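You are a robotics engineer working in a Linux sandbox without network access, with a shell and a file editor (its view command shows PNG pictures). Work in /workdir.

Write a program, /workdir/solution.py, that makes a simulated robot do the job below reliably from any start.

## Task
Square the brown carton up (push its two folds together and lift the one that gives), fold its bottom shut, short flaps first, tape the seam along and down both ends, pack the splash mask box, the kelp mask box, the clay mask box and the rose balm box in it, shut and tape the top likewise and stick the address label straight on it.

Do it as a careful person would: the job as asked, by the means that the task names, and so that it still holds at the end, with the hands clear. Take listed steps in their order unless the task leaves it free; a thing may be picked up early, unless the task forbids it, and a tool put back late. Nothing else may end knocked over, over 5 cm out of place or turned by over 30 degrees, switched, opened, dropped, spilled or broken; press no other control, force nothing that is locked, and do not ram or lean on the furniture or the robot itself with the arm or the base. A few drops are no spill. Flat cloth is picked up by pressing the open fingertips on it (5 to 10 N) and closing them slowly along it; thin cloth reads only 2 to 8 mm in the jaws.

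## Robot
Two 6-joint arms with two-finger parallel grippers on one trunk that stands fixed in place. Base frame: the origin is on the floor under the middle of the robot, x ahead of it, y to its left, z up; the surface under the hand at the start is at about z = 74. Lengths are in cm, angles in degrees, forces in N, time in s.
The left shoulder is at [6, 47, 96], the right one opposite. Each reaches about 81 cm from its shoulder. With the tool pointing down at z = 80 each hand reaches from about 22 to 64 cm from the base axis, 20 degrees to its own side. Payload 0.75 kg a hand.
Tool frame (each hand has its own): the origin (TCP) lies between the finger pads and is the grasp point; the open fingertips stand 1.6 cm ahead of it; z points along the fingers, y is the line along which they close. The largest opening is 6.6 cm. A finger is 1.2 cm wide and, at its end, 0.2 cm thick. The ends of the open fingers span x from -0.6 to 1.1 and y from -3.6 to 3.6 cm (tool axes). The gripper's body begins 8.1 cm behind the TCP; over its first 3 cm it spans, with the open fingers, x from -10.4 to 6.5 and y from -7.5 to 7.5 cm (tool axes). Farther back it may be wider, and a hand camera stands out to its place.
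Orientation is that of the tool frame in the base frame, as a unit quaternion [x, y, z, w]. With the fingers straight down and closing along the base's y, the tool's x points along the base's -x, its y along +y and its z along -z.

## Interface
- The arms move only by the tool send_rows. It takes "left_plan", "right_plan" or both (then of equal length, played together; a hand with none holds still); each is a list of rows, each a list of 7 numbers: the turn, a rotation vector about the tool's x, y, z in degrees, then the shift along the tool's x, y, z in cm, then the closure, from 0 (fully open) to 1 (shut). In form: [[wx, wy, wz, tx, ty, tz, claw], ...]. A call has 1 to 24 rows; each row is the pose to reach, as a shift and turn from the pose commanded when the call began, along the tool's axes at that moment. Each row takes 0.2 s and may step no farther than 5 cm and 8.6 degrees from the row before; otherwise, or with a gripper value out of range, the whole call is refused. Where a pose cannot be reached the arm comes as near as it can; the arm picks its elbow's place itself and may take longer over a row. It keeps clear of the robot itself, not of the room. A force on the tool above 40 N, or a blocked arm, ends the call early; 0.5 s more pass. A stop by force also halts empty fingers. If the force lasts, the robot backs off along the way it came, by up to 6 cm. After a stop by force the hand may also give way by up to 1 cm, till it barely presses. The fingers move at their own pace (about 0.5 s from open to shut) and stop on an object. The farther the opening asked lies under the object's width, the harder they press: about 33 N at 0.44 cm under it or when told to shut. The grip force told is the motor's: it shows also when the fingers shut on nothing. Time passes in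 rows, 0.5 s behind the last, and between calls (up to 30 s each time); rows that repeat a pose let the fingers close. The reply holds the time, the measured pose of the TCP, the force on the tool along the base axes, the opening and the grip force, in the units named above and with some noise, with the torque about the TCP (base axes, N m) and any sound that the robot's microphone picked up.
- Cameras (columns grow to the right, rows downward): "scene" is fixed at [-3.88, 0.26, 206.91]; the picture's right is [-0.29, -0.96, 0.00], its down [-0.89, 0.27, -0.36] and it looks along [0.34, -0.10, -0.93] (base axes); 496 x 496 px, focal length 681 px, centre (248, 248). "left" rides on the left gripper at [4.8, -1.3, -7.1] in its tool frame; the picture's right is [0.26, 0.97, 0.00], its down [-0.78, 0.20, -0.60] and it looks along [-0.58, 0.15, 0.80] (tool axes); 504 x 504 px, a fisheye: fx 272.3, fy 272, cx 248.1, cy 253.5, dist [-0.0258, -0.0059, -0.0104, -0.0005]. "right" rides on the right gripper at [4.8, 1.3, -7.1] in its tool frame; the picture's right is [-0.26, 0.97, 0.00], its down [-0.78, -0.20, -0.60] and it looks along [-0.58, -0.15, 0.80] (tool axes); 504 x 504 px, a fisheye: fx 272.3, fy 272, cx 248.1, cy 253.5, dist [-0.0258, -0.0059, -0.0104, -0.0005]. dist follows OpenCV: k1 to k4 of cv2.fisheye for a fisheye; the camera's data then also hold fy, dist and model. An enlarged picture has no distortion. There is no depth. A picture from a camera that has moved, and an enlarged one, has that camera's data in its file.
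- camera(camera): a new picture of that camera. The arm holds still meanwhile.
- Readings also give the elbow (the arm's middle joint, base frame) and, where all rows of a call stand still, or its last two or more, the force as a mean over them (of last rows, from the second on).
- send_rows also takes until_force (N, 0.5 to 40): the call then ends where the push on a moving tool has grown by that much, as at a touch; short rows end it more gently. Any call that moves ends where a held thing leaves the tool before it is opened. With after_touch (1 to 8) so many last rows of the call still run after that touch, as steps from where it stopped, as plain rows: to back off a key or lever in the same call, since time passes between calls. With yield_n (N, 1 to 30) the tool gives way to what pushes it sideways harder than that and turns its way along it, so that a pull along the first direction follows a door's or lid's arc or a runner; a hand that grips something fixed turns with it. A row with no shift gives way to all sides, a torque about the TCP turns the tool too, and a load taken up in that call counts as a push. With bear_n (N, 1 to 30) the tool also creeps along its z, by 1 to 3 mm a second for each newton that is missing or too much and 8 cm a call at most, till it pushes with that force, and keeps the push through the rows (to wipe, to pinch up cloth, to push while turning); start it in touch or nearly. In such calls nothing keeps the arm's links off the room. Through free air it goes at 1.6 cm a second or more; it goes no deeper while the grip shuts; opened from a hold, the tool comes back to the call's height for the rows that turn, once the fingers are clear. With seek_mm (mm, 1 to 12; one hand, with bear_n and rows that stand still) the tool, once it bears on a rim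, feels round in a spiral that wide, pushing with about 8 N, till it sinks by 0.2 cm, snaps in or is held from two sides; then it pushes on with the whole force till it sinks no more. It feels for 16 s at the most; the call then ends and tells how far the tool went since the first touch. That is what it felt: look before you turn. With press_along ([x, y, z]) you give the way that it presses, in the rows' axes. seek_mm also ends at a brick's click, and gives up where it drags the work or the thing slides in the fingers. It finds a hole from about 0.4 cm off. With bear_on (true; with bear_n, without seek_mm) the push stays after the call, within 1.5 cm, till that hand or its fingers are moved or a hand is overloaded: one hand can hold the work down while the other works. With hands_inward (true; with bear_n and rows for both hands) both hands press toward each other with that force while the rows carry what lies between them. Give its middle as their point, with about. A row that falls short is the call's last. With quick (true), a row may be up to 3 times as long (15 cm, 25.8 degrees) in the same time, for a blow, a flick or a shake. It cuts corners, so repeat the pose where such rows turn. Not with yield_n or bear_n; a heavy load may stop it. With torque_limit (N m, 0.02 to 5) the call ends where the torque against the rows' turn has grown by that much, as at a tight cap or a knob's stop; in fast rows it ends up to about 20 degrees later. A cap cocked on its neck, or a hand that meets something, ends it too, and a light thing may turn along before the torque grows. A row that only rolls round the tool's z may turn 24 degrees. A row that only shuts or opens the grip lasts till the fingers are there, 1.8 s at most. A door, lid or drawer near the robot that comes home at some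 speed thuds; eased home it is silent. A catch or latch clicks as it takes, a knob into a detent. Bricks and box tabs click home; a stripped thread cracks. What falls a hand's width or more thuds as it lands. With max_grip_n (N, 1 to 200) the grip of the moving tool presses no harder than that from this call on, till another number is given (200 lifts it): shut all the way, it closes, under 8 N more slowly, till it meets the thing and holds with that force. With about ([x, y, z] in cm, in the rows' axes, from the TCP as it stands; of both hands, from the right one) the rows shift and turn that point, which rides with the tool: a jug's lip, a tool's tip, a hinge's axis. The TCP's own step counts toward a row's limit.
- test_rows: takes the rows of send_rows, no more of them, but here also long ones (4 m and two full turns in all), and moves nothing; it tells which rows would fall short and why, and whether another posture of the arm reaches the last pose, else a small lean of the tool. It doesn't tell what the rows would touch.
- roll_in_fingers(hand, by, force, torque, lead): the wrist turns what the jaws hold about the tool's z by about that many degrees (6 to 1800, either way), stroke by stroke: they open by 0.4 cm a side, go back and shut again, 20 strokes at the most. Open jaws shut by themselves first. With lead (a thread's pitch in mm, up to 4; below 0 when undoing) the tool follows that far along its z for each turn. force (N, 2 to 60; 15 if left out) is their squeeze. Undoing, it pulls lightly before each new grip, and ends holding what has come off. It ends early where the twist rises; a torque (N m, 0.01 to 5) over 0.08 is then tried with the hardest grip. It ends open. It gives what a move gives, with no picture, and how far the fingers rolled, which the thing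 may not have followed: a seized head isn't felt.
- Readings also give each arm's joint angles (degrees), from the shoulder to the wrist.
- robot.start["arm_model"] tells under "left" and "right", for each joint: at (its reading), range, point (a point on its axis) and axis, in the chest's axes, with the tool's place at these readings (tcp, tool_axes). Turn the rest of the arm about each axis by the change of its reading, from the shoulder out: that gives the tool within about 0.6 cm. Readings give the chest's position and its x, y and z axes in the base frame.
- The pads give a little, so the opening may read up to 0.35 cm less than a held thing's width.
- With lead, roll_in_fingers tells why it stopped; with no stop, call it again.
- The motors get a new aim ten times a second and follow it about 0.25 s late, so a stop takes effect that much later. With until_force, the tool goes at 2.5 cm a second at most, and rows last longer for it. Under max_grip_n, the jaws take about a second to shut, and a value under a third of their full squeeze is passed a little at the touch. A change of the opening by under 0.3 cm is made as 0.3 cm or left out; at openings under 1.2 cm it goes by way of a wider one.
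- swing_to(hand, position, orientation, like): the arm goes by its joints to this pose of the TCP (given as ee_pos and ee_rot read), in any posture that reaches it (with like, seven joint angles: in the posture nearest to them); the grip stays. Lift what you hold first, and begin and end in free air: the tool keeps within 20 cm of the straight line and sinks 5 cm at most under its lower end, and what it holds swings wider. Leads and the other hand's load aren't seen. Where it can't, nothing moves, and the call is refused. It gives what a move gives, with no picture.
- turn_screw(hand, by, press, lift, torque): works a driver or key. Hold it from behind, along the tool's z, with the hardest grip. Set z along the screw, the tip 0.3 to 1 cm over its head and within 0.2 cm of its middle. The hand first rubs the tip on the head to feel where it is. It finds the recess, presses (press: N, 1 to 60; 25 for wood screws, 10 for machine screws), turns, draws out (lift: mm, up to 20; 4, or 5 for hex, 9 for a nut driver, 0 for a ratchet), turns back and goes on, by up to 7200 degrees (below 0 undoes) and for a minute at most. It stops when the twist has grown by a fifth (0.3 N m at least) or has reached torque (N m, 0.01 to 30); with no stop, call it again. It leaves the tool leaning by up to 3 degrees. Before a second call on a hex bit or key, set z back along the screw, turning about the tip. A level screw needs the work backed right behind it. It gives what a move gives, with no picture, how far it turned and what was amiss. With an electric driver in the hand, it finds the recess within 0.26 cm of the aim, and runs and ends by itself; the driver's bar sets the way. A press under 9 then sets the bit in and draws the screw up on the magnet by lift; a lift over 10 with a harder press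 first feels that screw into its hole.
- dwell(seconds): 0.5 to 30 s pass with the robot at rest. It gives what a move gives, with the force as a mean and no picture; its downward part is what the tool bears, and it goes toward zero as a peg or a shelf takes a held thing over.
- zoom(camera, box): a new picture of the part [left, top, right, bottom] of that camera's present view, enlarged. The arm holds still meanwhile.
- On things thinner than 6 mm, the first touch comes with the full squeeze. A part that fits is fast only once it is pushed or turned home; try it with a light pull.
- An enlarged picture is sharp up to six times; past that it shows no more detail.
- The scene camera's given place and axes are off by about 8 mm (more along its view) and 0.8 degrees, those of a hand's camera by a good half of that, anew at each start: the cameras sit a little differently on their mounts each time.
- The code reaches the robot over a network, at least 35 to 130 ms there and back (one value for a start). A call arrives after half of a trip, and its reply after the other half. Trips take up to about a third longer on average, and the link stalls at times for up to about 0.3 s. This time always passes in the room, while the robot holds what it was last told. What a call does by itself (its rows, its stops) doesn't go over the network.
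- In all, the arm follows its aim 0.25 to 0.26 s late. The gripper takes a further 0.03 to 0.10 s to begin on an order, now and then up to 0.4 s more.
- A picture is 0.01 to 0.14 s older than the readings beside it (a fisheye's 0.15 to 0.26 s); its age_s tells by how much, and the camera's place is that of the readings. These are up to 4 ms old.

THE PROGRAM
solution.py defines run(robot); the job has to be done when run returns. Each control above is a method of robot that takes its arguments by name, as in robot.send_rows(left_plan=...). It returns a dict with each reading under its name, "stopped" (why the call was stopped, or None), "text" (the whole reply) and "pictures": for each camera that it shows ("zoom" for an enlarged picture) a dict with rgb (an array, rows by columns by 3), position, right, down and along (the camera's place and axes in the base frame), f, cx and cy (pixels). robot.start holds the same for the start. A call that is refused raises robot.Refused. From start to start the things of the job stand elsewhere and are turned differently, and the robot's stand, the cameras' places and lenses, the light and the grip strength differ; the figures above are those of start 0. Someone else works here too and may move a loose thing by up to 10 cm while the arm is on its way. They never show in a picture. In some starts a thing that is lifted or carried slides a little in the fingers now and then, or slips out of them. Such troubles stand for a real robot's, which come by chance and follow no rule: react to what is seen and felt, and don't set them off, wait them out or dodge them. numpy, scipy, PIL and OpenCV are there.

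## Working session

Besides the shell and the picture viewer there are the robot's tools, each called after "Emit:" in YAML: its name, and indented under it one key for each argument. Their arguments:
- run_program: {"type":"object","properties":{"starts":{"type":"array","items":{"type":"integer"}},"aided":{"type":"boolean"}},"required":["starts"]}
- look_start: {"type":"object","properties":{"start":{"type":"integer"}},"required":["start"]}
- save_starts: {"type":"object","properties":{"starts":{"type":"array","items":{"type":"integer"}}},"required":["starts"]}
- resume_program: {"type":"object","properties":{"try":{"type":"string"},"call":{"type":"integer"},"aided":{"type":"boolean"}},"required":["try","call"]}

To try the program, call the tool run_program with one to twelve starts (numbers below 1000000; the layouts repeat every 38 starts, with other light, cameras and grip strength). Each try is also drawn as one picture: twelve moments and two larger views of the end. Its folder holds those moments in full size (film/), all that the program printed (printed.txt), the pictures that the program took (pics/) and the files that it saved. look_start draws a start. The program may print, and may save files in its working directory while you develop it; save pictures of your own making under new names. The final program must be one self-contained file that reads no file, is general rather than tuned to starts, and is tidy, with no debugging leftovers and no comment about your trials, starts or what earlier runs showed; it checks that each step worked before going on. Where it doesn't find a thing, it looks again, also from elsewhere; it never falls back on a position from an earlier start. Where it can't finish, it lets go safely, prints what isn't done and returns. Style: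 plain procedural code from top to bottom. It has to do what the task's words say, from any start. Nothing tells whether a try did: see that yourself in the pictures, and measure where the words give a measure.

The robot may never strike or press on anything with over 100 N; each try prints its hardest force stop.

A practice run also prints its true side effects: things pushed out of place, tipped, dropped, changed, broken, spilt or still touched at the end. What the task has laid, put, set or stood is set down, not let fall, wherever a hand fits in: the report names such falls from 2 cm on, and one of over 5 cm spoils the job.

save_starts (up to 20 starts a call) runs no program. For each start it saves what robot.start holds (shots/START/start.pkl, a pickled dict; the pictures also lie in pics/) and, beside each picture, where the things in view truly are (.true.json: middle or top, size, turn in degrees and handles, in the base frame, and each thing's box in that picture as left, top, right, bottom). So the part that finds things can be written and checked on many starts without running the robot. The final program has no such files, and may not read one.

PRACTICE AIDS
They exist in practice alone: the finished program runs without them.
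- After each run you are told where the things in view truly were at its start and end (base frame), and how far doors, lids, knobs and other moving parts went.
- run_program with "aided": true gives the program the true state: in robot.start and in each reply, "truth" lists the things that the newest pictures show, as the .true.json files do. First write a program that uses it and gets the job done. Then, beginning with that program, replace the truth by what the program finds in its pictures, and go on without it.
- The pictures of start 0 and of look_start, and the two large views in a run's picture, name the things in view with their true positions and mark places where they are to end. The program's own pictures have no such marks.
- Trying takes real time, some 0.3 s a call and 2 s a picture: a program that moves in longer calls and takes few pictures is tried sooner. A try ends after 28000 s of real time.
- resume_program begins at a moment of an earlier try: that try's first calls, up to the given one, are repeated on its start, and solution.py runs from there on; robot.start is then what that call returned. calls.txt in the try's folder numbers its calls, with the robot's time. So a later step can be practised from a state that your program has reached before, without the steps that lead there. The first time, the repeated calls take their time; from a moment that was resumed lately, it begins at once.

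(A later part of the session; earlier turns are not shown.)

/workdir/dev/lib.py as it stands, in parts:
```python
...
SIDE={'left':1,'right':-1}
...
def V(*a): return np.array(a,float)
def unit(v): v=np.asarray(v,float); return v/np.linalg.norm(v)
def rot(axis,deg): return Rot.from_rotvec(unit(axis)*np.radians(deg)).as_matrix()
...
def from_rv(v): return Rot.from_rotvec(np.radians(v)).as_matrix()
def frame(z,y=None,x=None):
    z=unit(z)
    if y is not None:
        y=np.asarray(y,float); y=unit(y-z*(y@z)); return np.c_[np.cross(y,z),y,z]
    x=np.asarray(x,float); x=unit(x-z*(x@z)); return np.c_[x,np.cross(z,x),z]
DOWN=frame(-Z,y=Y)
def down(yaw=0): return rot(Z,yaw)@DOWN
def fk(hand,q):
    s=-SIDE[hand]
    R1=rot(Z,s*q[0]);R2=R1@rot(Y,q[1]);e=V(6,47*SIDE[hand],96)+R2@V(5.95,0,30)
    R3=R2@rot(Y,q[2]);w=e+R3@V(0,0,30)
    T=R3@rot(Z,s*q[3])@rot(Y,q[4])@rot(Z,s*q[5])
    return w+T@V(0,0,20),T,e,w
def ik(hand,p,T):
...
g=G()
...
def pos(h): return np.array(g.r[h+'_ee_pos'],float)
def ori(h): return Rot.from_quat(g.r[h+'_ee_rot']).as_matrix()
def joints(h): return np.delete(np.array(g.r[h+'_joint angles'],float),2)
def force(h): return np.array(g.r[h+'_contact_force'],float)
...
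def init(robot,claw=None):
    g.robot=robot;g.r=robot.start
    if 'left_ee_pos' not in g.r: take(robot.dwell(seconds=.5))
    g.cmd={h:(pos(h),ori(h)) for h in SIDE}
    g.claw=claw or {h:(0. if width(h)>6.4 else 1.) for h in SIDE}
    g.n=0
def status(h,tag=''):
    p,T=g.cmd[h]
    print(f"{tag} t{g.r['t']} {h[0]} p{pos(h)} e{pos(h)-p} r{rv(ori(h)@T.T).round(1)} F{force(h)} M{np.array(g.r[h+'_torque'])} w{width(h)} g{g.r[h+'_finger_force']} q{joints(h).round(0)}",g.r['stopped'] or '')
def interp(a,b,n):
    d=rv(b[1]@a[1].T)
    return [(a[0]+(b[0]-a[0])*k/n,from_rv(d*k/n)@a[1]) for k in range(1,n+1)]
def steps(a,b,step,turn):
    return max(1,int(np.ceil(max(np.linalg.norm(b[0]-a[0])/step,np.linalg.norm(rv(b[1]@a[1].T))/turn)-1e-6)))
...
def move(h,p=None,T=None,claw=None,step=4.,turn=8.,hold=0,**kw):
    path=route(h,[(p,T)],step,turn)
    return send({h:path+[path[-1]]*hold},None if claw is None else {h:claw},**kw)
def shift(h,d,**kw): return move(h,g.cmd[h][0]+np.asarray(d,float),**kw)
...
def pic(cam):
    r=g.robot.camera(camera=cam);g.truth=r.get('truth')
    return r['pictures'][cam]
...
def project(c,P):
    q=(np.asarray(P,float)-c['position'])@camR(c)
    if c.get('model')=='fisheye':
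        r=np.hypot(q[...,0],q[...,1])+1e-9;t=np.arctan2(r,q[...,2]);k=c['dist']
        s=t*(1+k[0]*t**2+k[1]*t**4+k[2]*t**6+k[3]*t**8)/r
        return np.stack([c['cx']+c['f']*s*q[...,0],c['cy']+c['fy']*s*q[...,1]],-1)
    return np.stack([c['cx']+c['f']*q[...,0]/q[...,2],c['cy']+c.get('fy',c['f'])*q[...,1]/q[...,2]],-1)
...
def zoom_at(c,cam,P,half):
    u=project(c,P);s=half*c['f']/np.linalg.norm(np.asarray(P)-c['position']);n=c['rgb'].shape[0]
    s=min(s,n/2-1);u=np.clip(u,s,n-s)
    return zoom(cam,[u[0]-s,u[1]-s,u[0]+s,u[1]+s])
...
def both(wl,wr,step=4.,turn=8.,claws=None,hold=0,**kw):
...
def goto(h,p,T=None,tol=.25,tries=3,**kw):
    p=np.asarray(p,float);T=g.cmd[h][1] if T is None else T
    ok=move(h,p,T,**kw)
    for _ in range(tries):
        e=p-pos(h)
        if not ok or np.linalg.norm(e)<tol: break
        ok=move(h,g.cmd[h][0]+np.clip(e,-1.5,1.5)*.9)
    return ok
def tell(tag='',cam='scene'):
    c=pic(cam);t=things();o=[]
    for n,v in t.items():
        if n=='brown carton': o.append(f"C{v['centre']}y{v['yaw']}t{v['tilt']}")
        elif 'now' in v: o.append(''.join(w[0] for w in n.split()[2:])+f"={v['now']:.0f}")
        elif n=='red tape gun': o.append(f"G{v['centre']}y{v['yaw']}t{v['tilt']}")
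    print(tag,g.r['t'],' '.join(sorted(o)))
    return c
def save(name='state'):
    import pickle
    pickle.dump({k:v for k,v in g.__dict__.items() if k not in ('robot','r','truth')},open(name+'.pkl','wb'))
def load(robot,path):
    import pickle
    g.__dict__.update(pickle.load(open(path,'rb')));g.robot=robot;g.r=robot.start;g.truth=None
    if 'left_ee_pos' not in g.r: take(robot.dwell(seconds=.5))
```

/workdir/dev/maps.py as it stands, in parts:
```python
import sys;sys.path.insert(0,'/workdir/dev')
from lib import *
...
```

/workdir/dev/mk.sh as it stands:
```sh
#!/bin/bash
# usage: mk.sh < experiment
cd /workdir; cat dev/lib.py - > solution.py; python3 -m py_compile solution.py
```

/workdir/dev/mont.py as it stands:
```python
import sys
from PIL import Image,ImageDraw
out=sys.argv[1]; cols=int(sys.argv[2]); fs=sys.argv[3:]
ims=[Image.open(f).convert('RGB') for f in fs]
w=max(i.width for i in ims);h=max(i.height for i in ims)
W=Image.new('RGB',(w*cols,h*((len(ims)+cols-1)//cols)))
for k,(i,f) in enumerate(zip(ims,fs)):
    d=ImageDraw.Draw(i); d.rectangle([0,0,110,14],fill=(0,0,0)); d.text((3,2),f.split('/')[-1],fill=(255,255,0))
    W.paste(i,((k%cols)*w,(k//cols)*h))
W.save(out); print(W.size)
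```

View /workdir/view/a.png

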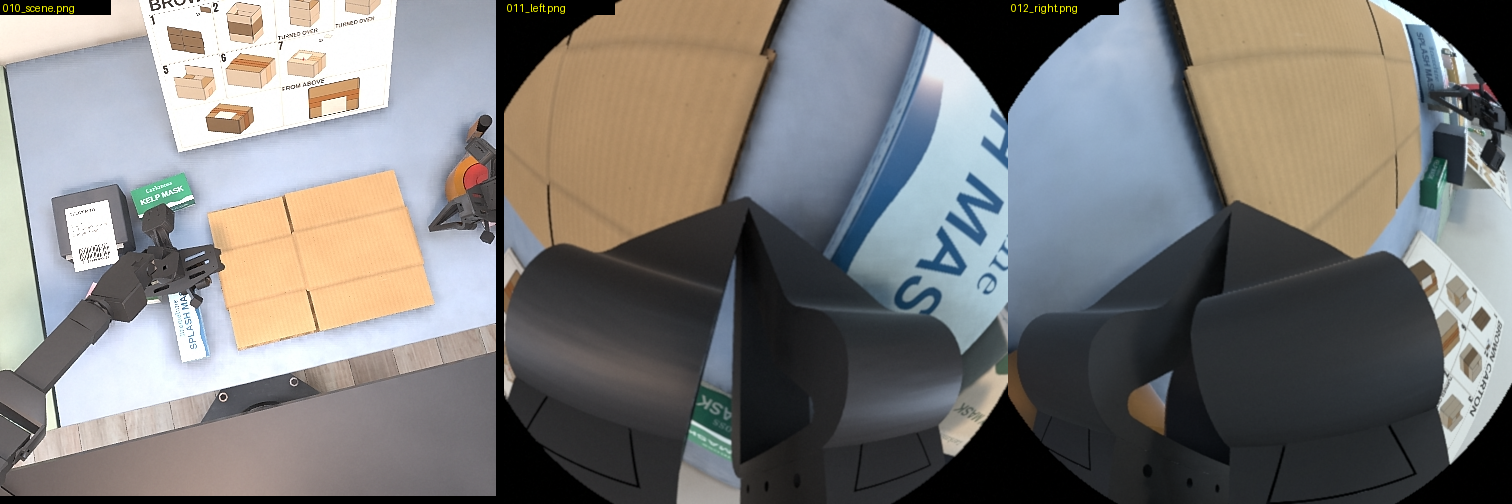

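```bash
cd /workdir && dev/mk.sh <<'E'
def run(robot):
    init(robot)
    h='right'
    c=robot.start['pictures']['scene']
    move('left',V(30,40,105))
    P=V(40,-15,105)
    d=unit(P-c['position'])
    zt=unit(V(.6,.8,0)-d*(d@V(.6,.8,0)))
    out=[]
    for T in (frame(zt,x=d),frame(zt,y=d)):
      for cl in (0,1):
        goto(h,P,T,claw=cl,hold=3);status(h)
        z=zoom_at(c,'scene',P-T[:,2]*9,17)
        out.append((z,pos(h),ori(h)))
    import pickle;pickle.dump(out,open('hand.pkl','wb'))
E
```

```text
(no output)
```

Emit:
run_program:
  starts: [17]

```text
start 17: the program ran to its end; ended at 21 s after 21 calls; force stops 0; side effects: none; picture: runs/007_start17/film.png
truly, at the start (base frame, cm): brown carton middle [41.2, -8.3, 74.2], turned -90.0 degrees; splash mask box middle [35.7, 9.8, 76.3], turned 0.0 degrees; brown carton inside top [36.2, -8.3, 81.8], turned -90.0 degrees; kelp mask box middle [58.6, 9.8, 75.8], turned -82.0 degrees; clay mask box middle [42.7, 16.5, 76.3], turned -96.0 degrees; rose balm box middle [41.0, 25.3, 75.6], turned -36.0 degrees; address label middle [52.7, 22.8, 81.5], turned -90.0 degrees; brown carton back wall middle [41.2, -23.2, 75.1], turned to 178.0 degrees (shut 90.0, open 0.0); brown carton back bottom flap middle [31.8, -23.2, 75.1], turned to 0.0 degrees (shut 90.0, open 0.0); brown carton front bottom flap middle [31.8, -8.3, 74.2], turned to 0.0 degrees (shut 90.0, open 0.0); brown carton back top flap middle [50.6, -23.2, 75.1], turned to 0.0 degrees (shut 90.0, open 0.0); brown carton left wall middle [41.2, -4.7, 74.8], turned to 2.0 degrees (shut 90.0, open 0.0); brown carton left bottom flap middle [32.2, -4.7, 74.8], turned to 0.0 degrees (shut 90.0, open 0.0); brown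 carton front top flap middle [50.6, -8.3, 74.2], turned to 0.0 degrees (shut 90.0, open 0.0); brown carton left top flap middle [50.2, -4.7, 74.8], turned to 0.0 degrees (shut 90.0, open 0.0); label feeder middle [55.3, 22.7, 77.7], turned -90.0 degrees
truly, at the end (base frame, cm): brown carton middle [41.2, -8.3, 74.2], turned -90.0 degrees; splash mask box middle [35.7, 9.8, 76.3], turned 0.0 degrees; brown carton inside top [36.2, -8.3, 81.8], turned -90.0 degrees; kelp mask box middle [58.6, 9.8, 75.8], turned -82.0 degrees; clay mask box middle [42.7, 16.5, 76.3], turned -96.0 degrees; rose balm box middle [41.0, 25.3, 75.6], turned -36.0 degrees; address label middle [52.7, 22.8, 81.5], turned -90.0 degrees; small pink bowl middle [33.2, 46.7, 75.8], turned -90.0 degrees; brown carton back wall middle [41.2, -23.2, 75.1], turned to 178.0 degrees (shut 90.0, open 0.0); pink massage stone middle [43.2, 51.8, 78.5], turned -90.0 degrees; brown carton left wall middle [41.2, -4.7, 74.8], turned to 2.0 degrees (shut 90.0, open 0.0); kelp oil vial middle [29.7, 54.2, 76.8], turned -90.0 degrees; brown carton back bottom flap middle [31.8, -23.2, 75.1], turned to 0.0 degrees (shut 90.0, open 0.0); brown carton back top flap middle [50.6, -23.2, 75.1], turned to 0.0 degrees (shut 90.0, open 0.0); brown carton front bottom flap middle [31.8, -8.3, 74.2], turned to 0.0 degrees (shut 90.0, open 0.0); brown carton front top flap middle [50.6, -8.3, 74.2], turned to 0.0 degrees (shut 90.0, open 0.0)
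truly, parts that move: brown carton back wall turns from 90 (shut) to 0 (open) degrees: 178 at the start, 178 to 178 on the way, 178 at the end; brown carton back bottom flap turns from 90 (shut) to 0 (open) degrees: 0 at the start, 0 to 0 on the way, 0 at the end; brown carton front bottom flap turns from 90 (shut) to 0 (open) degrees: 0 at the start, 0 to 0 on the way, 0 at the end; brown carton back top flap turns from 90 (shut) to 0 (open) degrees: 0 at the start, 0 to 0 on the way, 0 at the end; brown carton left wall turns from 90 (shut) to 0 (open) degrees: 2 at the start, 2 to 2 on the way, 2 at the end; brown carton left bottom flap turns from 90 (shut) to 0 (open) degrees: 0 at the start, 0 to 0 on the way, 0 at the end; brown carton front top flap turns from 90 (shut) to 0 (open) degrees: 0 at the start, 0 to 0 on the way, 0 at the end; brown carton left top flap turns from 90 (shut) to 0 (open) degrees: 0 at the start, 0 to 0 on the way, 0 at the end
 t7.1 r p[ 40.62 -14.98 104.98] e[ 0.77 -0.91 -2.27] r[ -8.5  26.5 -17.1] F[-0.6 -2.3 -1.4] M[-0.01 -0.02  0.02] w6.59 g0.1 q[ 45.  -7. 122. -69.   7.  67.] 
 t10.9 r p[ 40.43 -15.14 104.79] e[ 0.55 -0.87 -2.38] r[ -8.5  26.4 -16.8] F[-1.1 -1.3 -0.8] M[ 0.05 -0.01  0.02] w0.0 g19.2 q[ 45.  -8. 123. -74.   6.  71.] 
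 t17.0 r p[ 40.44 -14.98 104.89] e[ 0.3  -0.8  -2.35] r[ -8.7  26.3 -16.9] F[-1.5 -1.5 -0.1] M[0.01 0.01 0.02] w6.59 g0.1 q[ 46.  -7. 122. -71.   6. -21.] 
 t20.9 r p[ 40.31 -14.99 104.79] e[ 0.2  -0.83 -2.38] r[ -8.4  26.3 -16.4] F[-0.5 -1.3  0. ] M[ 0.04 -0.01  0.04] w0.0 g19.4 q[ 45.  -8. 123. -75.   6. -17.]
```

```bash
cd /workdir && cat > dev/hand.py <<'E'
import sys,glob;sys.path.insert(0,'/workdir/dev')
from lib import *
import pickle
from PIL import Image
out=pickle.load(open(sorted(glob.glob('runs/*/hand.pkl'))[-1],'rb'))
ims=[];k=24
for i,(c,p,T) in enumerate(out):
    a=T[:,1] if i<2 else T[:,0]
    zs=4-np.arange(30*k)/k;ys=-14+np.arange(28*k)/k
    P=p+zs[:,None,None]*T[:,2]+ys[None,:,None]*a
    u=project(c,P).astype(np.float32)
    im=cv2.remap(c['rgb'],u[...,0]-.5,u[...,1]-.5,cv2.INTER_LINEAR)
    im=(255*(im/255.)**.6).astype(np.uint8)
    for z in range(-24,4,2):
        cv2.line(im,(0,(4-z)*k),(28*k,(4-z)*k),(255,0,0) if z==0 else (255,255,0),1) if z%4==0 else 0;cv2.putText(im,str(z),(0,(4-z)*k),0,.45,(255,0,0))
    for y in range(-12,14,2):
        cv2.line(im,((y+14)*k,0),((y+14)*k,30*k),(255,0,0) if y==0 else (255,255,0),1) if y%4==0 else 0;cv2.putText(im,str(y),((y+14)*k,12),0,.45,(255,0,0))
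    ims.append(im)
Image.fromarray(np.hstack(ims[:3])).save('view/a.png')
E
python3 dev/hand.py
```

```text
(no output)
```

View /workdir/view/a.png

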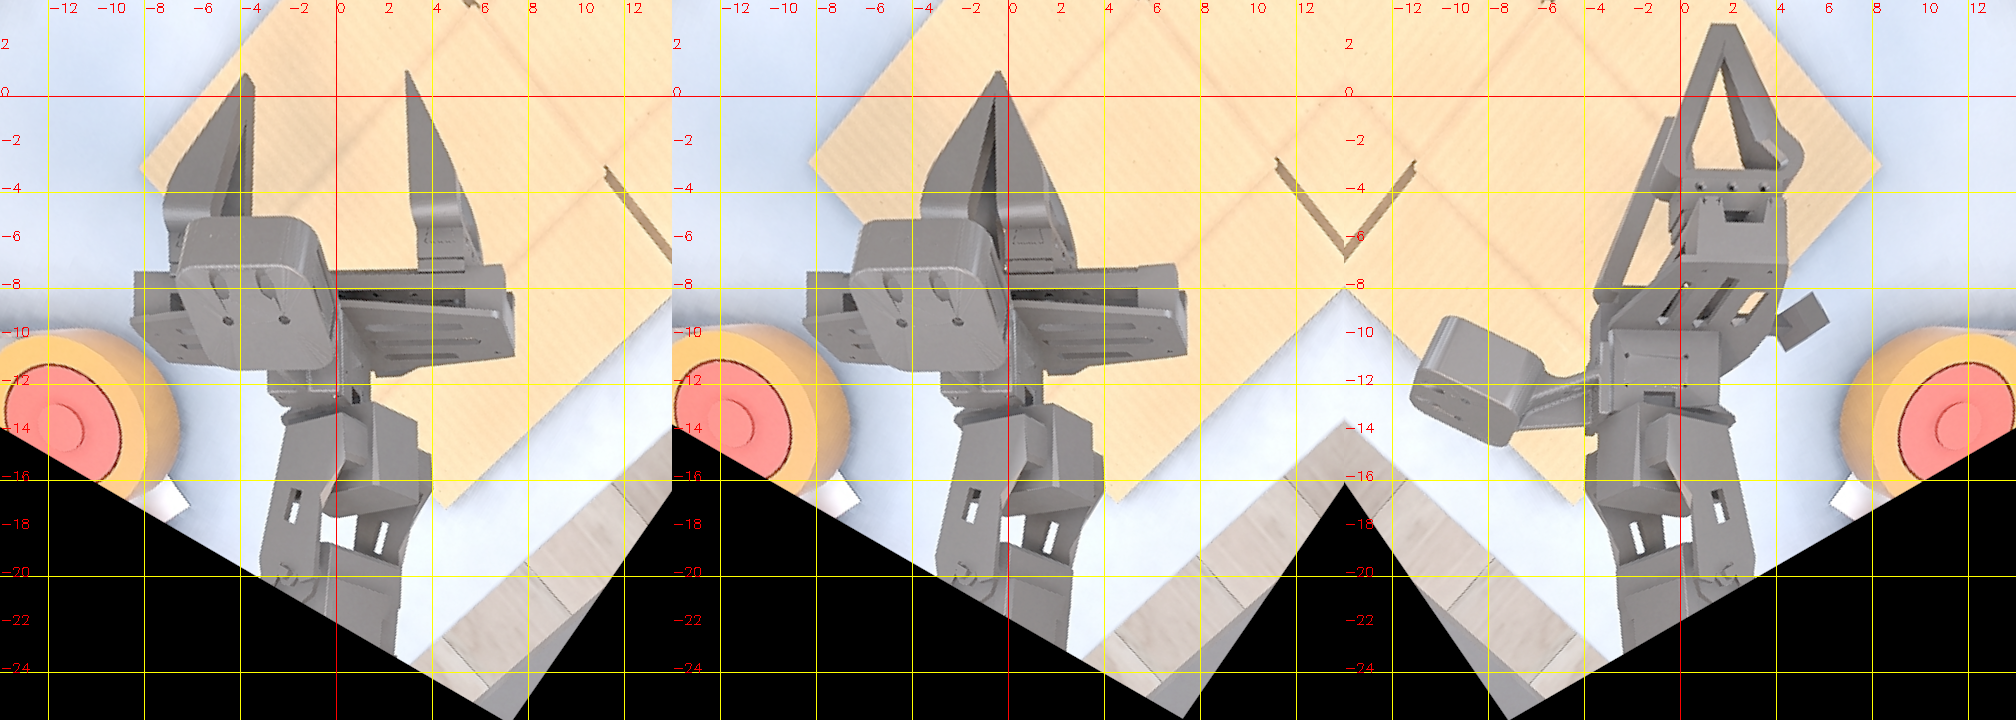

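```bash
cd /workdir && python3 - <<'E'
import sys;sys.path.insert(0,'/workdir/dev')
from lib import *
import pickle
st=pickle.load(open('/workdir/shots/17/start.pkl','rb'));g.r=st
c=st['pictures']['scene'];P=V(40,-15,105);d=unit(P-c['position']);zt=unit(V(.6,.8,0)-d*(d@V(.6,.8,0)))
T=frame(zt,x=d)
for p,Tt in interp((pos('right'),ori('right')),(P,T),12): print(ik('right',p,Tt))
E
cat runs/007_start17/calls.txt | head
```

```text
[array([44.36, 11.94, 85.99, -3.32, 76.21, 40.12]), array([  44.36,   11.94,   85.99,  176.68,  -76.21, -139.88])]
[array([45.73,  7.71, 91.9 , -6.72, 67.42, 38.07]), array([  45.73,    7.71,   91.9 ,  173.28,  -67.42, -141.93])]
[array([ 46.89,   3.76,  97.84, -10.29,  58.29,  36.47]), array([  46.89,    3.76,   97.84,  169.71,  -58.29, -143.53])]
[array([ 47.76,   0.17, 103.73, -14.25,  48.82,  35.39]), array([  47.76,    0.17,  103.73,  165.75,  -48.82, -144.61])]
[array([ 48.25,  -2.95, 109.48, -18.92,  39.01,  35.1 ]), array([  48.25,   -2.95,  109.48,  161.08,  -39.01, -144.9 ])]
[array([ 48.28,  -5.49, 114.98, -25.11,  28.86,  36.28]), array([  48.28,   -5.49,  114.98,  154.89,  -28.86, -143.72])]
[array([ 47.74,  -7.31, 120.11, -35.43,  18.47,  41.46]), array([  47.74,   -7.31,  120.11,  144.57,  -18.47, -138.54])]
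[array([ 46.59,  -8.27, 124.71, -64.81,   8.75,  65.5 ]), array([  46.59,   -8.27,  124.71,  115.19,   -8.75, -114.5 ])]
[array([  44.8 ,   -8.23,  128.63, -153.95,    8.58,  148.98]), array([ 44.8 ,  -8.23, 128.63,  26.05,  -8.58, -31.02])]
[array([ 42.43,  -7.08, 131.67, 174.56,  19.09, 174.42]), array([ 42.43,  -7.08, 131.67,  -5.44, -19.09,  -5.58])]
[array([ 39.61,  -4.82, 133.63, 163.47,  31.06, 178.94]), array([ 39.61,  -4.82, 133.63, -16.53, -31.06,  -1.06])]
[array([ 36.54,  -1.53, 134.36, 156.39,  43.07, 178.88]), array([ 36.54,  -1.53, 134.36, -23.61, -43.07,  -1.12])]
1 1.8 s send_rows
2 4.8 s send_rows
3 5.6 s send_rows
4 6.4 s send_rows
5 7.1 s send_rows
6 7.2 s zoom
7 8.6 s send_rows
8 9.4 s send_rows
9 10.2 s send_rows
10 10.9 s send_rows
```

```bash
cd /workdir && dev/mk.sh <<'E'
def run(robot):
    init(robot)
    TL=rot(X,-15)@down(90);TR=rot(X,22)@down(-90)
    print(ik('left',V(41,4,76),TL),ik('right',V(41,-36,76),TR))
    both([(V(41,6,95),TL)],[(V(41,-38,92),TR)],claws={'left':0,'right':0})
    goto('left',V(41,4.6,79));status('left')
    goto('right',V(41,-36.5,79));status('right')
    shift('left',V(0,0,-5),until_force=4,step=1);status('left')
    shift('right',V(0,0,-5),until_force=4,step=1);status('right')
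    shift('left',V(0,-2,0),until_force=4,step=1);status('left')
    c=tell();pic('left');pic('right')
    for i in range(4):
        shift('right',V(0,1,0),step=1);status('right');status('left');tell()
    pic('right')
    save()
E
```

```text
(no output)
```

Emit:
run_program:
  starts: [17]
  aided: true

```text
start 17: the program ran to its end; ended at 19 s after 22 calls; force stops 0; side effects: order carton right is still touched; order carton left is still touched; picture: runs/008_start17/film.png
truly, at the start (base frame, cm): brown carton middle [41.2, -8.3, 74.2], turned -90.0 degrees; splash mask box middle [35.7, 9.8, 76.3], turned 0.0 degrees; brown carton inside top [36.2, -8.3, 81.8], turned -90.0 degrees; kelp mask box middle [58.6, 9.8, 75.8], turned -82.0 degrees; clay mask box middle [42.7, 16.5, 76.3], turned -96.0 degrees; rose balm box middle [41.0, 25.3, 75.6], turned -36.0 degrees; address label middle [52.7, 22.8, 81.5], turned -90.0 degrees; brown carton back wall middle [41.2, -23.2, 75.1], turned to 178.0 degrees (shut 90.0, open 0.0); brown carton back bottom flap middle [31.8, -23.2, 75.1], turned to 0.0 degrees (shut 90.0, open 0.0); brown carton front bottom flap middle [31.8, -8.3, 74.2], turned to 0.0 degrees (shut 90.0, open 0.0); brown carton back top flap middle [50.6, -23.2, 75.1], turned to 0.0 degrees (shut 90.0, open 0.0); brown carton left wall middle [41.2, -4.7, 74.8], turned to 2.0 degrees (shut 90.0, open 0.0); brown carton left bottom flap middle [32.2, -4.7, 74.8], turned to 0.0 degrees (shut 90.0, open 0.0); brown carton front top flap middle [50.6, -8.3, 74.2], turned to 0.0 degrees (shut 90.0, open 0.0); brown carton left top flap middle [50.2, -4.7, 74.8], turned to 0.0 degrees (shut 90.0, open 0.0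); label feeder middle [55.3, 22.7, 77.7], turned -90.0 degrees
truly, at the end (base frame, cm): brown carton middle [41.2, -5.8, 74.2], turned -91.0 degrees; splash mask box middle [35.7, 9.8, 76.3], turned 0.0 degrees; brown carton inside top [36.2, -5.7, 81.8], turned -91.0 degrees; kelp mask box middle [58.6, 9.8, 75.8], turned -82.0 degrees; clay mask box middle [42.7, 16.5, 76.3], turned -96.0 degrees; rose balm box middle [41.0, 25.3, 75.6], turned -36.0 degrees; address label middle [52.7, 22.8, 81.5], turned -90.0 degrees; brown carton left wall middle [41.2, -2.3, 74.8], turned to 2.0 degrees (shut 90.0, open 0.0); brown carton left top flap middle [50.2, -2.4, 74.8], turned to 0.0 degrees (shut 90.0, open 0.0); brown carton left bottom flap middle [32.2, -2.1, 74.8], turned to 0.0 degrees (shut 90.0, open 0.0); brown carton right top flap middle [49.8, -24.4, 74.4], turned to -0.0 degrees (shut 90.0, open 0.0); brown carton back wall middle [40.9, -20.8, 75.1], turned to 178.0 degrees (shut 90.0, open 0.0); brown carton front top flap middle [50.5, -5.9, 74.2], turned to 0.0 degrees (shut 90.0, open 0.0); brown carton right bottom flap middle [31.8, -24.1, 74.4], turned to -0.0 degrees (shut 90.0, open 0.0); brown carton front bottom flap middle [31.8, -5.6, 74.2], turned to 0.0 degrees (shut 90.0, open 0.0); brown carton back top flap middle [50.3, -20.9, 75.1], turned to 0.0 degrees (shut 90.0, open 0.0)
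truly, parts that move: brown carton back wall turns from 90 (shut) to 0 (open) degrees: 178 at the start, 178 to 178 on the way, 178 at the end; brown carton back bottom flap turns from 90 (shut) to 0 (open) degrees: 0 at the start, 0 to 0 on the way, 0 at the end; brown carton front bottom flap turns from 90 (shut) to 0 (open) degrees: 0 at the start, 0 to 0 on the way, 0 at the end; brown carton back top flap turns from 90 (shut) to 0 (open) degrees: 0 at the start, 0 to 0 on the way, 0 at the end; brown carton left wall turns from 90 (shut) to 0 (open) degrees: 2 at the start, 2 to 2 on the way, 2 at the end; brown carton left bottom flap turns from 90 (shut) to 0 (open) degrees: 0 at the start, 0 to 0 on the way, 0 at the end; brown carton front top flap turns from 90 (shut) to 0 (open) degrees: 0 at the start, 0 to 0 on the way, 0 at the end; brown carton left top flap turns from 90 (shut) to 0 (open) degrees: 0 at the start, 0 to 0 on the way, 0 at the end
 q[  5.  23. 121.  37.  40.  66.] 
 t11.5 l p[41.08  4.24 76.2 ] e[0. 0. 0.] r[0. 0. 0.] F[ 0.8 -1.2  0.2] M[-0.01  0.    0.01] w6.59 g0.1 q[ 47.  47.  76.  14.  46. 128.] stopped in row 5 (left hand): the force on the tool changed by as much as was asked; the commanded pose now lies on the row's line, as far along as the tool got
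 t13.9 r p[ 41.04 -36.32  75.46] e[0. 0. 0.] r[0. 0. 0.] F[ 0.2 -0.1  4.6] M[ 0.04 -0.22  0.05] w6.59 g0.1 q[  5.  28. 121.  42.  36.  60.] stopped in row 5 (right hand): the force on the tool changed by as much as was asked; the commanded pose now lies on the row's line, as far along as the tool got
 t15.3 l p[41.07  2.44 76.58] e[-0.01  0.2   0.38] r[-0.1 -0.3 -0.3] F[-2.8  2.7  0.1] M[ 0.   -0.02 -0.02] w6.59 g0.1 q[ 48.  49.  72.  13.  48. 131.] 
 15.3 C[41.2, -8.3, 74.2]y-90.0t0 G[43.6, -49.4, 76.9]y10.0t0 bbf=0 btf=0 bw=178 fbf=0 ftf=0 lbf=0 ltf=0 lw=2
 t16.2 r p[ 41.08 -36.26  75.49] e[ 0.04 -0.94  0.03] r[-0.1  0.3 -0.9] F[-3.9 -5.1  8.5] M[ 0.02 -0.22 -0.1 ] w6.53 g0.1 q[  5.  28. 120.  42.  36.  61.] 
 t16.2 l p[41.08  2.41 76.59] e[0.   0.17 0.39] r[ 0.  -0.4 -0.2] F[-1.5  2.7  0.8] M[-0.02 -0.05  0.  ] w6.59 g0.1 q[ 48.  49.  72.  13.  48. 131.] 
 16.2 C[41.2, -8.3, 74.2]y-90.0t0 G[43.6, -49.4, 76.9]y10.0t0 bw=178 ftf=0 lbf=0 ltf=0 lw=2 rbf=-0 rtf=-0 rw=2
 t17.0 r p[ 40.87 -34.57  75.54] e[-0.17 -0.25  0.08] r[-0.3  0.1  0.1] F[-1.5  1.1  0.8] M[-0.04  0.02  0.04] w6.59 g0.0 q[  8.  28. 120.  42.  35.  62.] 
 t17.0 l p[41.08  2.41 76.59] e[0.   0.17 0.39] r[ 0.  -0.4 -0.2] F[-2.7  2.3  0.9] M[-0.02 -0.03 -0.04] w6.59 g0.2 q[ 48.  49.  71.  13.  48. 131.] 
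 17.0 C[41.2, -6.7, 74.2]y-90.0t0 bw=178 fbf=0 ftf=0 lbf=0 ltf=0 lw=2 rbf=-0 rtf=-0 rw=2
 t17.9 r p[ 41.06 -33.92  75.6 ] e[ 0.02 -0.6   0.14] r[-0.2 -0.  -0.3] F[-2.3 -2.4  0.7] M[-0.04  0.    0.03] w6.59 g0.0 q[  9.  28. 120.  42.  35.  64.] 
 t17.9 l p[41.1   2.41 76.59] e[0.02 0.17 0.39] r[ 0.  -0.4 -0.2] F[-2.2  3.1  1.6] M[-0.03 -0.04 -0.01] w6.59 g0.0 q[ 48.  49.  71.  13.  48. 131.] 
 17.9 C[41.2, -6.3, 74.2]y-90.0t0 bw=178 fbf=0 ftf=0 lbf=0 ltf=0 lw=2 rbf=-0 rtf=-0 rw=2
 t18.8 r p[ 41.17 -33.41  75.57] e[ 0.13 -1.09  0.11] r[-0.5  0.1 -1.1] F[-2.3 -4.3  1.8] M[-0.06  0.05 -0.03] w6.59 g0.0 q[ 10.  28. 120.  42.  34.  65.] 
 t18.8 l p[41.23  2.52 76.58] e[0.15 0.28 0.38] r[ 0.  -0.3 -0.1] F[-1.1  3.2  3. ] M[ 0.   -0.1   0.05] w6.59 g0.0 q[ 48.  49.  71.  13.  48. 131.] 
 18.8 C[41.2, -5.8, 74.2]y-91.0t0 bw=178 fbf=0 ftf=0 lbf=0 ltf=0 lw=2 rbf=-0 rtf=-0 rw=2
```

```bash
cd /workdir && r=$(ls -d runs/* | sort | tail -1); python3 dev/mont.py view/a.png 4 $(ls $r/pics/*.png | sed -n '4,6p;11p')
```

```text
(2016, 504)
```

View /workdir/view/a.png

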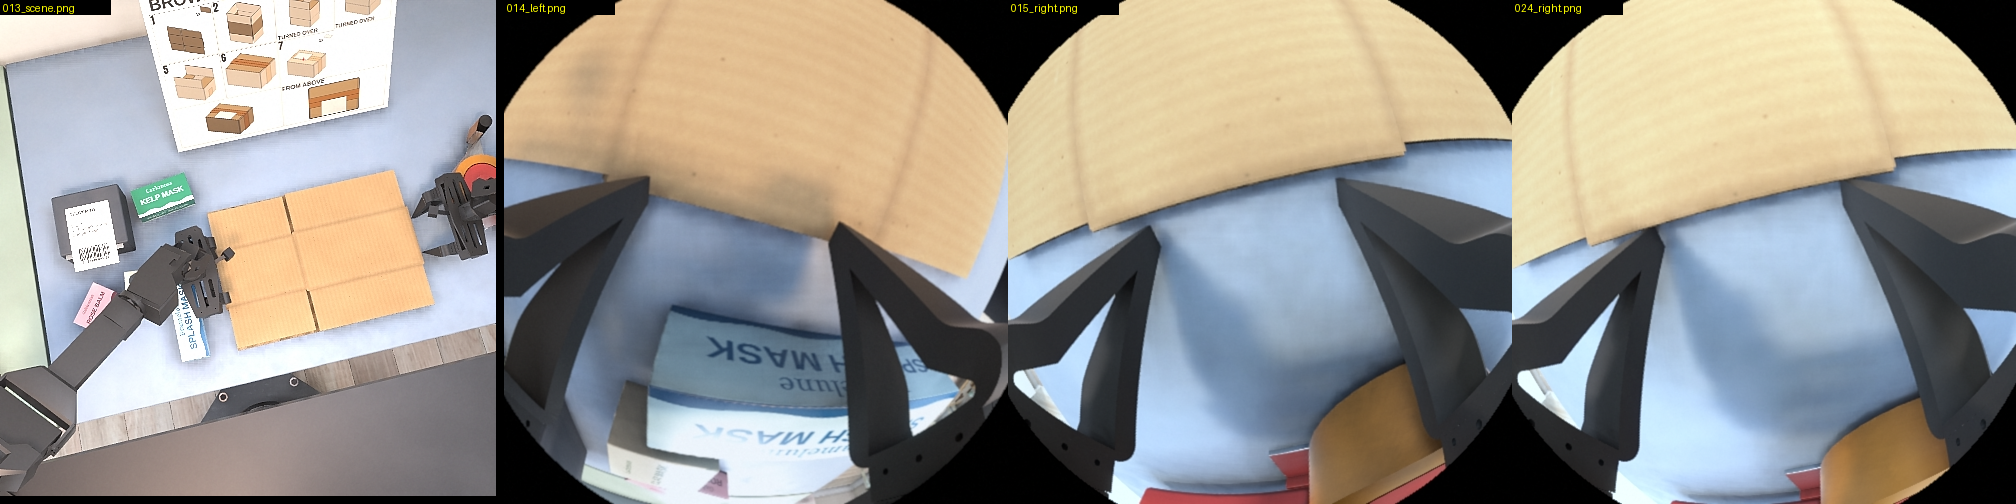

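```bash
cd /workdir && cat >> dev/lib.py <<'E'
def near_ik(h,p,T,q0):
    s=ik(h,p,T)
    return min(s,key=lambda q:np.abs(q-q0).sum()) if s else None
def jpath(h,q0,q1,step=4.,turn=8.):
    n=2
    while True:
        path=[fk(h,q0+(q1-q0)*k/n)[:2] for k in range(n+1)]
        if all(steps(a,b,step,turn)==1 for a,b in zip(path,path[1:])): return path[1:]
        n+=1
E
dev/mk.sh <<'E'
def run(robot):
    init(robot)
    rng=np.random.default_rng(0);log=[]
    def rec(h):
        log.append((h,near_ik(h,*g.cmd[h],joints(h)),joints(h),near_ik(h,pos(h),ori(h),joints(h)),force(h),np.array(g.r[h+'_torque']),g.cmd[h][0],pos(h)))
    both([(V(36,20,95),DOWN)],[(V(38,-25,95),DOWN)])
    for i in range(10):
        both([(V(36,22,95)+rng.uniform(-7,7,3),from_rv(rng.uniform(-20,20,3))@DOWN)],[(V(38,-25,95)+rng.uniform(-7,7,3),from_rv(rng.uniform(-20,20,3))@DOWN)])
        for h in SIDE: rec(h)
    both([(V(36,20,90),DOWN)],[(V(38,-25,90),DOWN)])
    for h in SIDE: rec(h)
    for d in (Z,Y,X):
      for s in [-1]*6+[1]*10+[-1]*4:
        both([(g.cmd['left'][0]+d*s*.3,None)],[(g.cmd['right'][0]+d*s*.3,None)])
        for h in SIDE: rec(h)
    import pickle;pickle.dump(log,open('log.pkl','wb'))
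E
```

```text
(no output)
```

Emit:
run_program:
  starts: [17]

```text
start 17: the program ran to its end; ended at 63 s after 72 calls; force stops 0; side effects: none; picture: runs/009_start17/film.png
truly, at the start (base frame, cm): brown carton middle [41.2, -8.3, 74.2], turned -90.0 degrees; splash mask box middle [35.7, 9.8, 76.3], turned 0.0 degrees; brown carton inside top [36.2, -8.3, 81.8], turned -90.0 degrees; kelp mask box middle [58.6, 9.8, 75.8], turned -82.0 degrees; clay mask box middle [42.7, 16.5, 76.3], turned -96.0 degrees; rose balm box middle [41.0, 25.3, 75.6], turned -36.0 degrees; address label middle [52.7, 22.8, 81.5], turned -90.0 degrees; brown carton back wall middle [41.2, -23.2, 75.1], turned to 178.0 degrees (shut 90.0, open 0.0); brown carton back bottom flap middle [31.8, -23.2, 75.1], turned to 0.0 degrees (shut 90.0, open 0.0); brown carton front bottom flap middle [31.8, -8.3, 74.2], turned to 0.0 degrees (shut 90.0, open 0.0); brown carton back top flap middle [50.6, -23.2, 75.1], turned to 0.0 degrees (shut 90.0, open 0.0); brown carton left wall middle [41.2, -4.7, 74.8], turned to 2.0 degrees (shut 90.0, open 0.0); brown carton left bottom flap middle [32.2, -4.7, 74.8], turned to 0.0 degrees (shut 90.0, open 0.0); brown carton front top flap middle [50.6, -8.3, 74.2], turned to 0.0 degrees (shut 90.0, open 0.0); brown carton left top flap middle [50.2, -4.7, 74.8], turned to 0.0 degrees (shut 90.0, open 0.0); label feeder middle [55.3, 22.7, 77.7], turned -90.0 degrees
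truly, at the end (base frame, cm): brown carton middle [41.2, -8.3, 74.2], turned -90.0 degrees; splash mask box middle [35.7, 9.8, 76.3], turned 0.0 degrees; brown carton inside top [36.2, -8.3, 81.8], turned -90.0 degrees; kelp mask box middle [58.6, 9.8, 75.8], turned -82.0 degrees; clay mask box middle [42.7, 16.5, 76.3], turned -96.0 degrees; rose balm box middle [41.0, 25.3, 75.6], turned -36.0 degrees; address label middle [52.7, 22.8, 81.5], turned -90.0 degrees; brown carton back wall middle [41.2, -23.2, 75.1], turned to 178.0 degrees (shut 90.0, open 0.0); brown carton back bottom flap middle [31.8, -23.2, 75.1], turned to 0.0 degrees (shut 90.0, open 0.0); brown carton back top flap middle [50.6, -23.2, 75.1], turned to 0.0 degrees (shut 90.0, open 0.0); label feeder middle [55.3, 22.7, 77.7], turned -90.0 degrees; brown carton front bottom flap middle [31.8, -8.3, 74.2], turned to 0.0 degrees (shut 90.0, open 0.0); brown carton left wall middle [41.2, -4.7, 74.8], turned to 2.0 degrees (shut 90.0, open 0.0); brown carton left bottom flap middle [32.2, -4.7, 74.8], turned to 0.0 degrees (shut 90.0, open 0.0); brown carton front top flap middle [50.6, -8.3, 74.2], turned to 0.0 degrees (shut 90.0, open 0.0); red tape gun middle [43.6, -49.4, 76.9], turned 10.0 degrees
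truly, parts that move: brown carton back wall turns from 90 (shut) to 0 (open) degrees: 178 at the start, 178 to 178 on the way, 178 at the end; brown carton back bottom flap turns from 90 (shut) to 0 (open) degrees: 0 at the start, 0 to 0 on the way, 0 at the end; brown carton front bottom flap turns from 90 (shut) to 0 (open) degrees: 0 at the start, 0 to 0 on the way, 0 at the end; brown carton back top flap turns from 90 (shut) to 0 (open) degrees: 0 at the start, 0 to 0 on the way, 0 at the end; brown carton left wall turns from 90 (shut) to 0 (open) degrees: 2 at the start, 2 to 2 on the way, 2 at the end; brown carton left bottom flap turns from 90 (shut) to 0 (open) degrees: 0 at the start, 0 to 0 on the way, 0 at the end; brown carton front top flap turns from 90 (shut) to 0 (open) degrees: 0 at the start, 0 to 0 on the way, 0 at the end; brown carton left top flap turns from 90 (shut) to 0 (open) degrees: 0 at the start, 0 to 0 on the way, 0 at the end
```

```bash
cd /workdir; python3 - <<'E'
import sys,glob;sys.path.insert(0,'/workdir/dev')
from lib import *
import pickle
log=pickle.load(open(sorted(glob.glob('runs/*/log.pkl'))[-1],'rb'))
for h in ('right',):
    L=[l for l in log if l[0]==h]
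    for i in range(1,len(L)):
        l=L[i]
        print(i,'dq',(l[1]-L[i-1][1]).round(1),'e',(l[3]-l[1]).round(2),'ep',(l[7]-l[6]).round(2),'F',l[4]) if i<31 or i%3==0 else 0
L=[l for l in log if l[0]=='left']
for i in range(1,11):
        l=L[i]
        print(i,'dq',(l[1]-L[i-1][1]).round(1),'e',(l[3]-l[1]).round(2),'ep',(l[7]-l[6]).round(2),'F',l[4])
E
```

```text
1 dq [ 13.    4.6   7.1 -30.6   2.1  -2.8] e [-0.41 -0.9  -0.38  0.51  0.08  0.02] ep [0.27 0.11 0.69] F [-0.1  0.3  0.6]
2 dq [-13.4  -5.1   3.2  17.7 -16.1  -7.9] e [ 0.2   0.62 -0.06 -0.1   0.27  0.1 ] ep [-0.18  0.05 -0.41] F [ 1.   0.2 -1.4]
3 dq [ -1.  -12.3  10.7   4.  -10.7 -16.6] e [ 0.29  0.44 -0.01  0.33 -0.22  0.01] ep [-0.07  0.26 -0.25] F [ 3.1  1.  -1.3]
4 dq [ 2.8 -8.4  7.2 -9.7  1.  31.4] e [-0.43 -0.04  0.14  0.56 -0.52 -0.77] ep [ 0.15 -0.05  0.01] F [ 1.7  0.2 -1. ]
5 dq [ 21.4  28.1 -34.8 -12.2  36.6 -10. ] e [-0.19 -0.75  0.98  0.04 -0.67  0.47] ep [-0.07 -0.26  0.05] F [-1.7 -1.9  0.1]
6 dq [-20.6  -3.1  -7.7   8.8  -2.4 -16.6] e [-0.01  0.58  0.5  -0.06 -0.33  0.41] ep [-0.06 -0.06 -0.7 ] F [-0.6  0.  -0.8]
7 dq [ -0.4  20.6 -10.2  19.5   2.6 -11.5] e [-0.03 -0.72  1.01 -0.36 -0.4  -0.21] ep [-0.16 -0.26  0.09] F [-2.7 -1.1 -0.8]
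8 dq [  8.8 -16.3  17.3 -19.6 -17.8  14.1] e [-0.51  1.03 -0.54  0.43  0.07 -0.8 ] ep [ 0.3  -0.11 -0.56] F [2.4 1.5 0. ]
9 dq [ -3.9   6.5 -25.8  -4.1  43.7  30.3] e [ 0.22 -0.59  0.5   0.35 -0.4  -0.28] ep [-0.22  0.18  0.17] F [-3.5 -2.3 -0.2]
10 dq [  0.9 -15.5  43.    3.8 -49.2 -15.9] e [-0.52  0.85 -0.55 -0.03  0.28 -0.05] ep [ 0.32 -0.22 -0.32] F [ 1.7  1.6 -1. ]
11 dq [ 0.   0.3  0.3 -0.  -0.5  0. ] e [-0.42  0.53 -0.7  -0.03  0.32 -0.06] ep [ 0.37 -0.11 -0.04] F [1.4 1.5 0.4]
12 dq [ 0.   0.3  0.3 -0.  -0.5  0. ] e [-0.46  0.28 -0.57  0.07  0.38 -0.15] ep [ 0.31 -0.14  0.07] F [ 1.8  0.4 -0.5]
13 dq [ 0.   0.3  0.2 -0.  -0.5  0. ] e [-0.37 -0.06 -0.67 -0.01  0.32 -0.02] ep [ 0.39 -0.04  0.35] F [ 0.4  0.7 -0.8]
14 dq [ 0.   0.3  0.2 -0.  -0.5  0. ] e [-0.42 -0.35 -0.49  0.03  0.26  0.02] ep [ 0.36 -0.09  0.46] F [0.5 0.9 1.1]
15 dq [ 0.   0.3  0.2 -0.  -0.5 -0. ] e [-0.38 -0.43 -0.58 -0.05  0.35  0.11] ep [ 0.39 -0.06  0.56] F [-0.8 -0.4  0.7]
16 dq [ 0.   0.3  0.2 -0.  -0.5  0. ] e [-0.26 -0.46 -0.42 -0.05  0.21  0.11] ep [ 0.31 -0.02  0.5 ] F [-0.5 -0.4  0.6]
17 dq [ 0.  -0.3 -0.2  0.   0.5 -0. ] e [-0.31 -0.2  -0.07 -0.01 -0.14  0.03] ep [ 0.22 -0.11  0.17] F [ 0.2 -0.6 -0.5]
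18 dq [ 0.  -0.3 -0.2  0.   0.5  0. ] e [-0.25  0.14  0.1   0.04  0.01  0.07] ep [ 0.02 -0.18 -0.14] F [-0.9 -0.9 -0.6]
19 dq [ 0.  -0.3 -0.2  0.   0.5  0. ] e [-0.23  0.43  0.26 -0.06  0.04  0.15] ep [-0.09 -0.27 -0.41] F [-0.6  0.8 -0.8]
20 dq [ 0.  -0.3 -0.2  0.   0.5  0. ] e [-0.32  0.64  0.44  0.05  0.   -0.12] ep [-0.17 -0.36 -0.63] F [ 0.8  0.  -2.4]
21 dq [ 0.  -0.3 -0.3  0.   0.5  0. ] e [-0.28  0.72  0.47  0.02  0.05 -0.06] ep [-0.21 -0.37 -0.7 ] F [ 0.3 -0.4 -1.8]
22 dq [ 0.  -0.3 -0.3  0.   0.5 -0. ] e [-0.29  0.71  0.39  0.02  0.13 -0.07] ep [-0.19 -0.36 -0.66] F [-0.1 -0.2 -2.4]
23 dq [ 0.  -0.3 -0.3  0.   0.5  0. ] e [-0.27  0.7   0.56  0.05 -0.18 -0.06] ep [-0.19 -0.33 -0.73] F [-0.7 -0.9 -1.9]
24 dq [ 0.  -0.3 -0.3  0.   0.5  0. ] e [-0.27  0.69  0.42  0.12  0.06 -0.09] ep [-0.2  -0.31 -0.66] F [-0.3  0.4 -1.9]
25 dq [ 0.  -0.3 -0.3  0.   0.5  0. ] e [-0.25  0.61  0.43  0.02  0.2  -0.03] ep [-0.22 -0.35 -0.61] F [-0.9  0.3 -0.9]
26 dq [ 0.  -0.2 -0.3  0.   0.5  0. ] e [-0.25  0.81  0.21  0.05  0.07 -0.05] ep [-0.09 -0.25 -0.64] F [-0.3  0.1 -0.3]
27 dq [ 0.   0.2  0.3 -0.  -0.5  0. ] e [-0.26  0.5  -0.12  0.12  0.38 -0.09] ep [-0.01 -0.18 -0.28] F [ 1.6  1.3 -0.3]
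28 dq [ 0.   0.3  0.3 -0.  -0.5  0. ] e [-0.22  0.23 -0.29  0.04  0.32 -0.01] ep [ 0.11 -0.09 -0.02] F [ 1.5  2.2 -0.5]
29 dq [ 0.   0.3  0.3 -0.  -0.5  0. ] e [-0.21 -0.05 -0.35  0.03  0.25  0.  ] ep [ 0.18 -0.04  0.2 ] F [1.8 0.6 0.8]
30 dq [ 0.   0.3  0.3 -0.  -0.5  0. ] e [-0.16 -0.28 -0.49 -0.01  0.36  0.08] ep [0.22 0.02 0.42] F [ 1.6  0.8 -0.1]
33 dq [-0.4 -0.3  0.4 -0.  -0.1 -0.4] e [ 0.43  0.53 -0.59  0.04  0.32  0.29] ep [-0.01  0.35 -0.08] F [0.7 1.4 0.1]
36 dq [-0.4 -0.3  0.4 -0.  -0.1 -0.4] e [ 0.38  0.61 -0.37 -0.01  0.18  0.27] ep [-0.05  0.26 -0.23] F [0.9 2.5 0.7]
39 dq [ 0.4  0.3 -0.4  0.   0.1  0.4] e [-0.4  -0.16  0.4   0.1   0.11 -0.45] ep [-0.09 -0.34 -0.08] F [-1.6 -1.5 -0.3]
42 dq [ 0.4  0.3 -0.4  0.   0.1  0.4] e [-0.35 -0.72  0.38  0.11  0.27 -0.4 ] ep [-0.09 -0.31  0.31] F [-1.3 -1.5 -0.1]
45 dq [ 0.4  0.3 -0.4  0.   0.1  0.4] e [-0.26 -0.58  0.6  -0.   -0.02 -0.26] ep [-0.13 -0.31  0.12] F [-2.2 -0.4  0.9]
48 dq [-0.4 -0.3  0.4 -0.  -0.1 -0.4] e [ 0.35  0.12 -0.43  0.13  0.09  0.28] ep [0.01 0.35 0.12] F [1.1 1.3 0.4]
51 dq [ 0.3 -0.4  0.6  0.  -0.2  0.3] e [ 0.28  0.72 -0.62  0.01  0.31  0.04] ep [ 0.04  0.26 -0.2 ] F [ 3.   2.  -0.7]
54 dq [ 0.3 -0.4  0.6  0.  -0.2  0.3] e [-0.38  0.6  -0.41  0.01  0.22 -0.27] ep [ 0.23 -0.14 -0.21] F [1.3 1.4 0. ]
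57 dq [-0.3  0.4 -0.6 -0.   0.2 -0.3] e [-0.07  0.21  0.14  0.02  0.07  0.03] ep [-0.08 -0.11 -0.2 ] F [ 1.3  0.8 -0.2]
60 dq [-0.3  0.4 -0.6 -0.   0.2 -0.3] e [ 0.25 -0.32  0.14 -0.    0.18  0.13] ep [-0.19  0.07  0.15] F [-2.2 -1.1  0. ]
63 dq [-0.2  0.4 -0.6 -0.   0.2 -0.2] e [ 0.45 -0.37  0.22  0.11  0.09  0.17] ep [-0.29  0.21  0.15] F [-1.4 -1.4 -0.8]
66 dq [-0.2  0.4 -0.6 -0.   0.2 -0.2] e [ 0.35 -0.5   0.48  0.11 -0.05  0.18] ep [-0.33  0.11  0.12] F [-2.5 -0.5 -0.6]
69 dq [ 0.2 -0.4  0.6  0.  -0.2  0.2] e [-0.2   0.76 -0.59  0.    0.24 -0.09] ep [ 0.23 -0.01 -0.25] F [ 2.6  1.2 -0.2]
1 dq [  3.1   6.9 -31.5  -7.9  29.1   0.7] e [-0.19 -0.74  1.36  0.2  -0.63  0.24] ep [-0.21  0.25 -0.07] F [-2.   1.8 -0.4]
2 dq [  9.7  -1.4  -4.6 -27.   20.3  14.2] e [-0.12  1.    0.49  0.17 -0.31 -0.34] ep [ 0.04  0.01 -0.96] F [ 0.  -0.3 -0.8]
3 dq [-14.1 -24.2  33.4  14.5 -28.2 -27.1] e [ 0.23  0.38  0.05 -0.21 -0.24  0.7 ] ep [ 0.04 -0.1  -0.27] F [ 1.7 -1.5  0.6]
4 dq [  0.9  -0.6   6.4   8.7   4.5 -11.4] e [-0.15  0.23 -0.19 -0.25 -0.39  0.31] ep [ 0.29  0.02 -0.09] F [ 1.3 -0.6  0.1]
5 dq [ 19.   15.8  -2.8 -24.9 -25.4  51.3] e [-0.49 -0.92  0.96  0.41 -0.2  -1.01] ep [-0.11  0.47  0.18] F [-1.1  1.7  0.4]
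6 dq [-20.1 -12.9   5.6  15.4  11.2 -13.9] e [ 0.2   0.01  0.27 -0.11 -0.45  0.22] ep [-0.04 -0.07 -0.14] F [ 1.3 -0.8 -0.1]
7 dq [ 19.8   2.2  -5.7 -28.7   7.8  17.1] e [-0.09 -0.6   0.56  0.33 -0.03 -0.22] ep [-0.24  0.2   0.06] F [-0.9  0.7 -0.2]
8 dq [ -6.2  -8.1   2.8  12.4   6.7 -30.6] e [ 0.34  0.43 -0.24 -0.1  -0.31  0.4 ] ep [ 0.1  -0.3  -0.13] F [ 2.6 -1.7  0.5]
9 dq [-13.1  -0.2   9.5  32.5 -13.6 -31. ] e [ 0.52 -0.65 -0.45 -0.55  0.05  0.84] ep [ 0.04 -0.16  0.51] F [ 0.2 -1.   1. ]
10 dq [ 12.   18.8 -13.8 -21.8  -8.1  39.1] e [-0.35 -0.78  1.08  0.28 -0.37 -0.7 ] ep [-0.21  0.4   0.04] F [-1.6  2.2  0.5]
```

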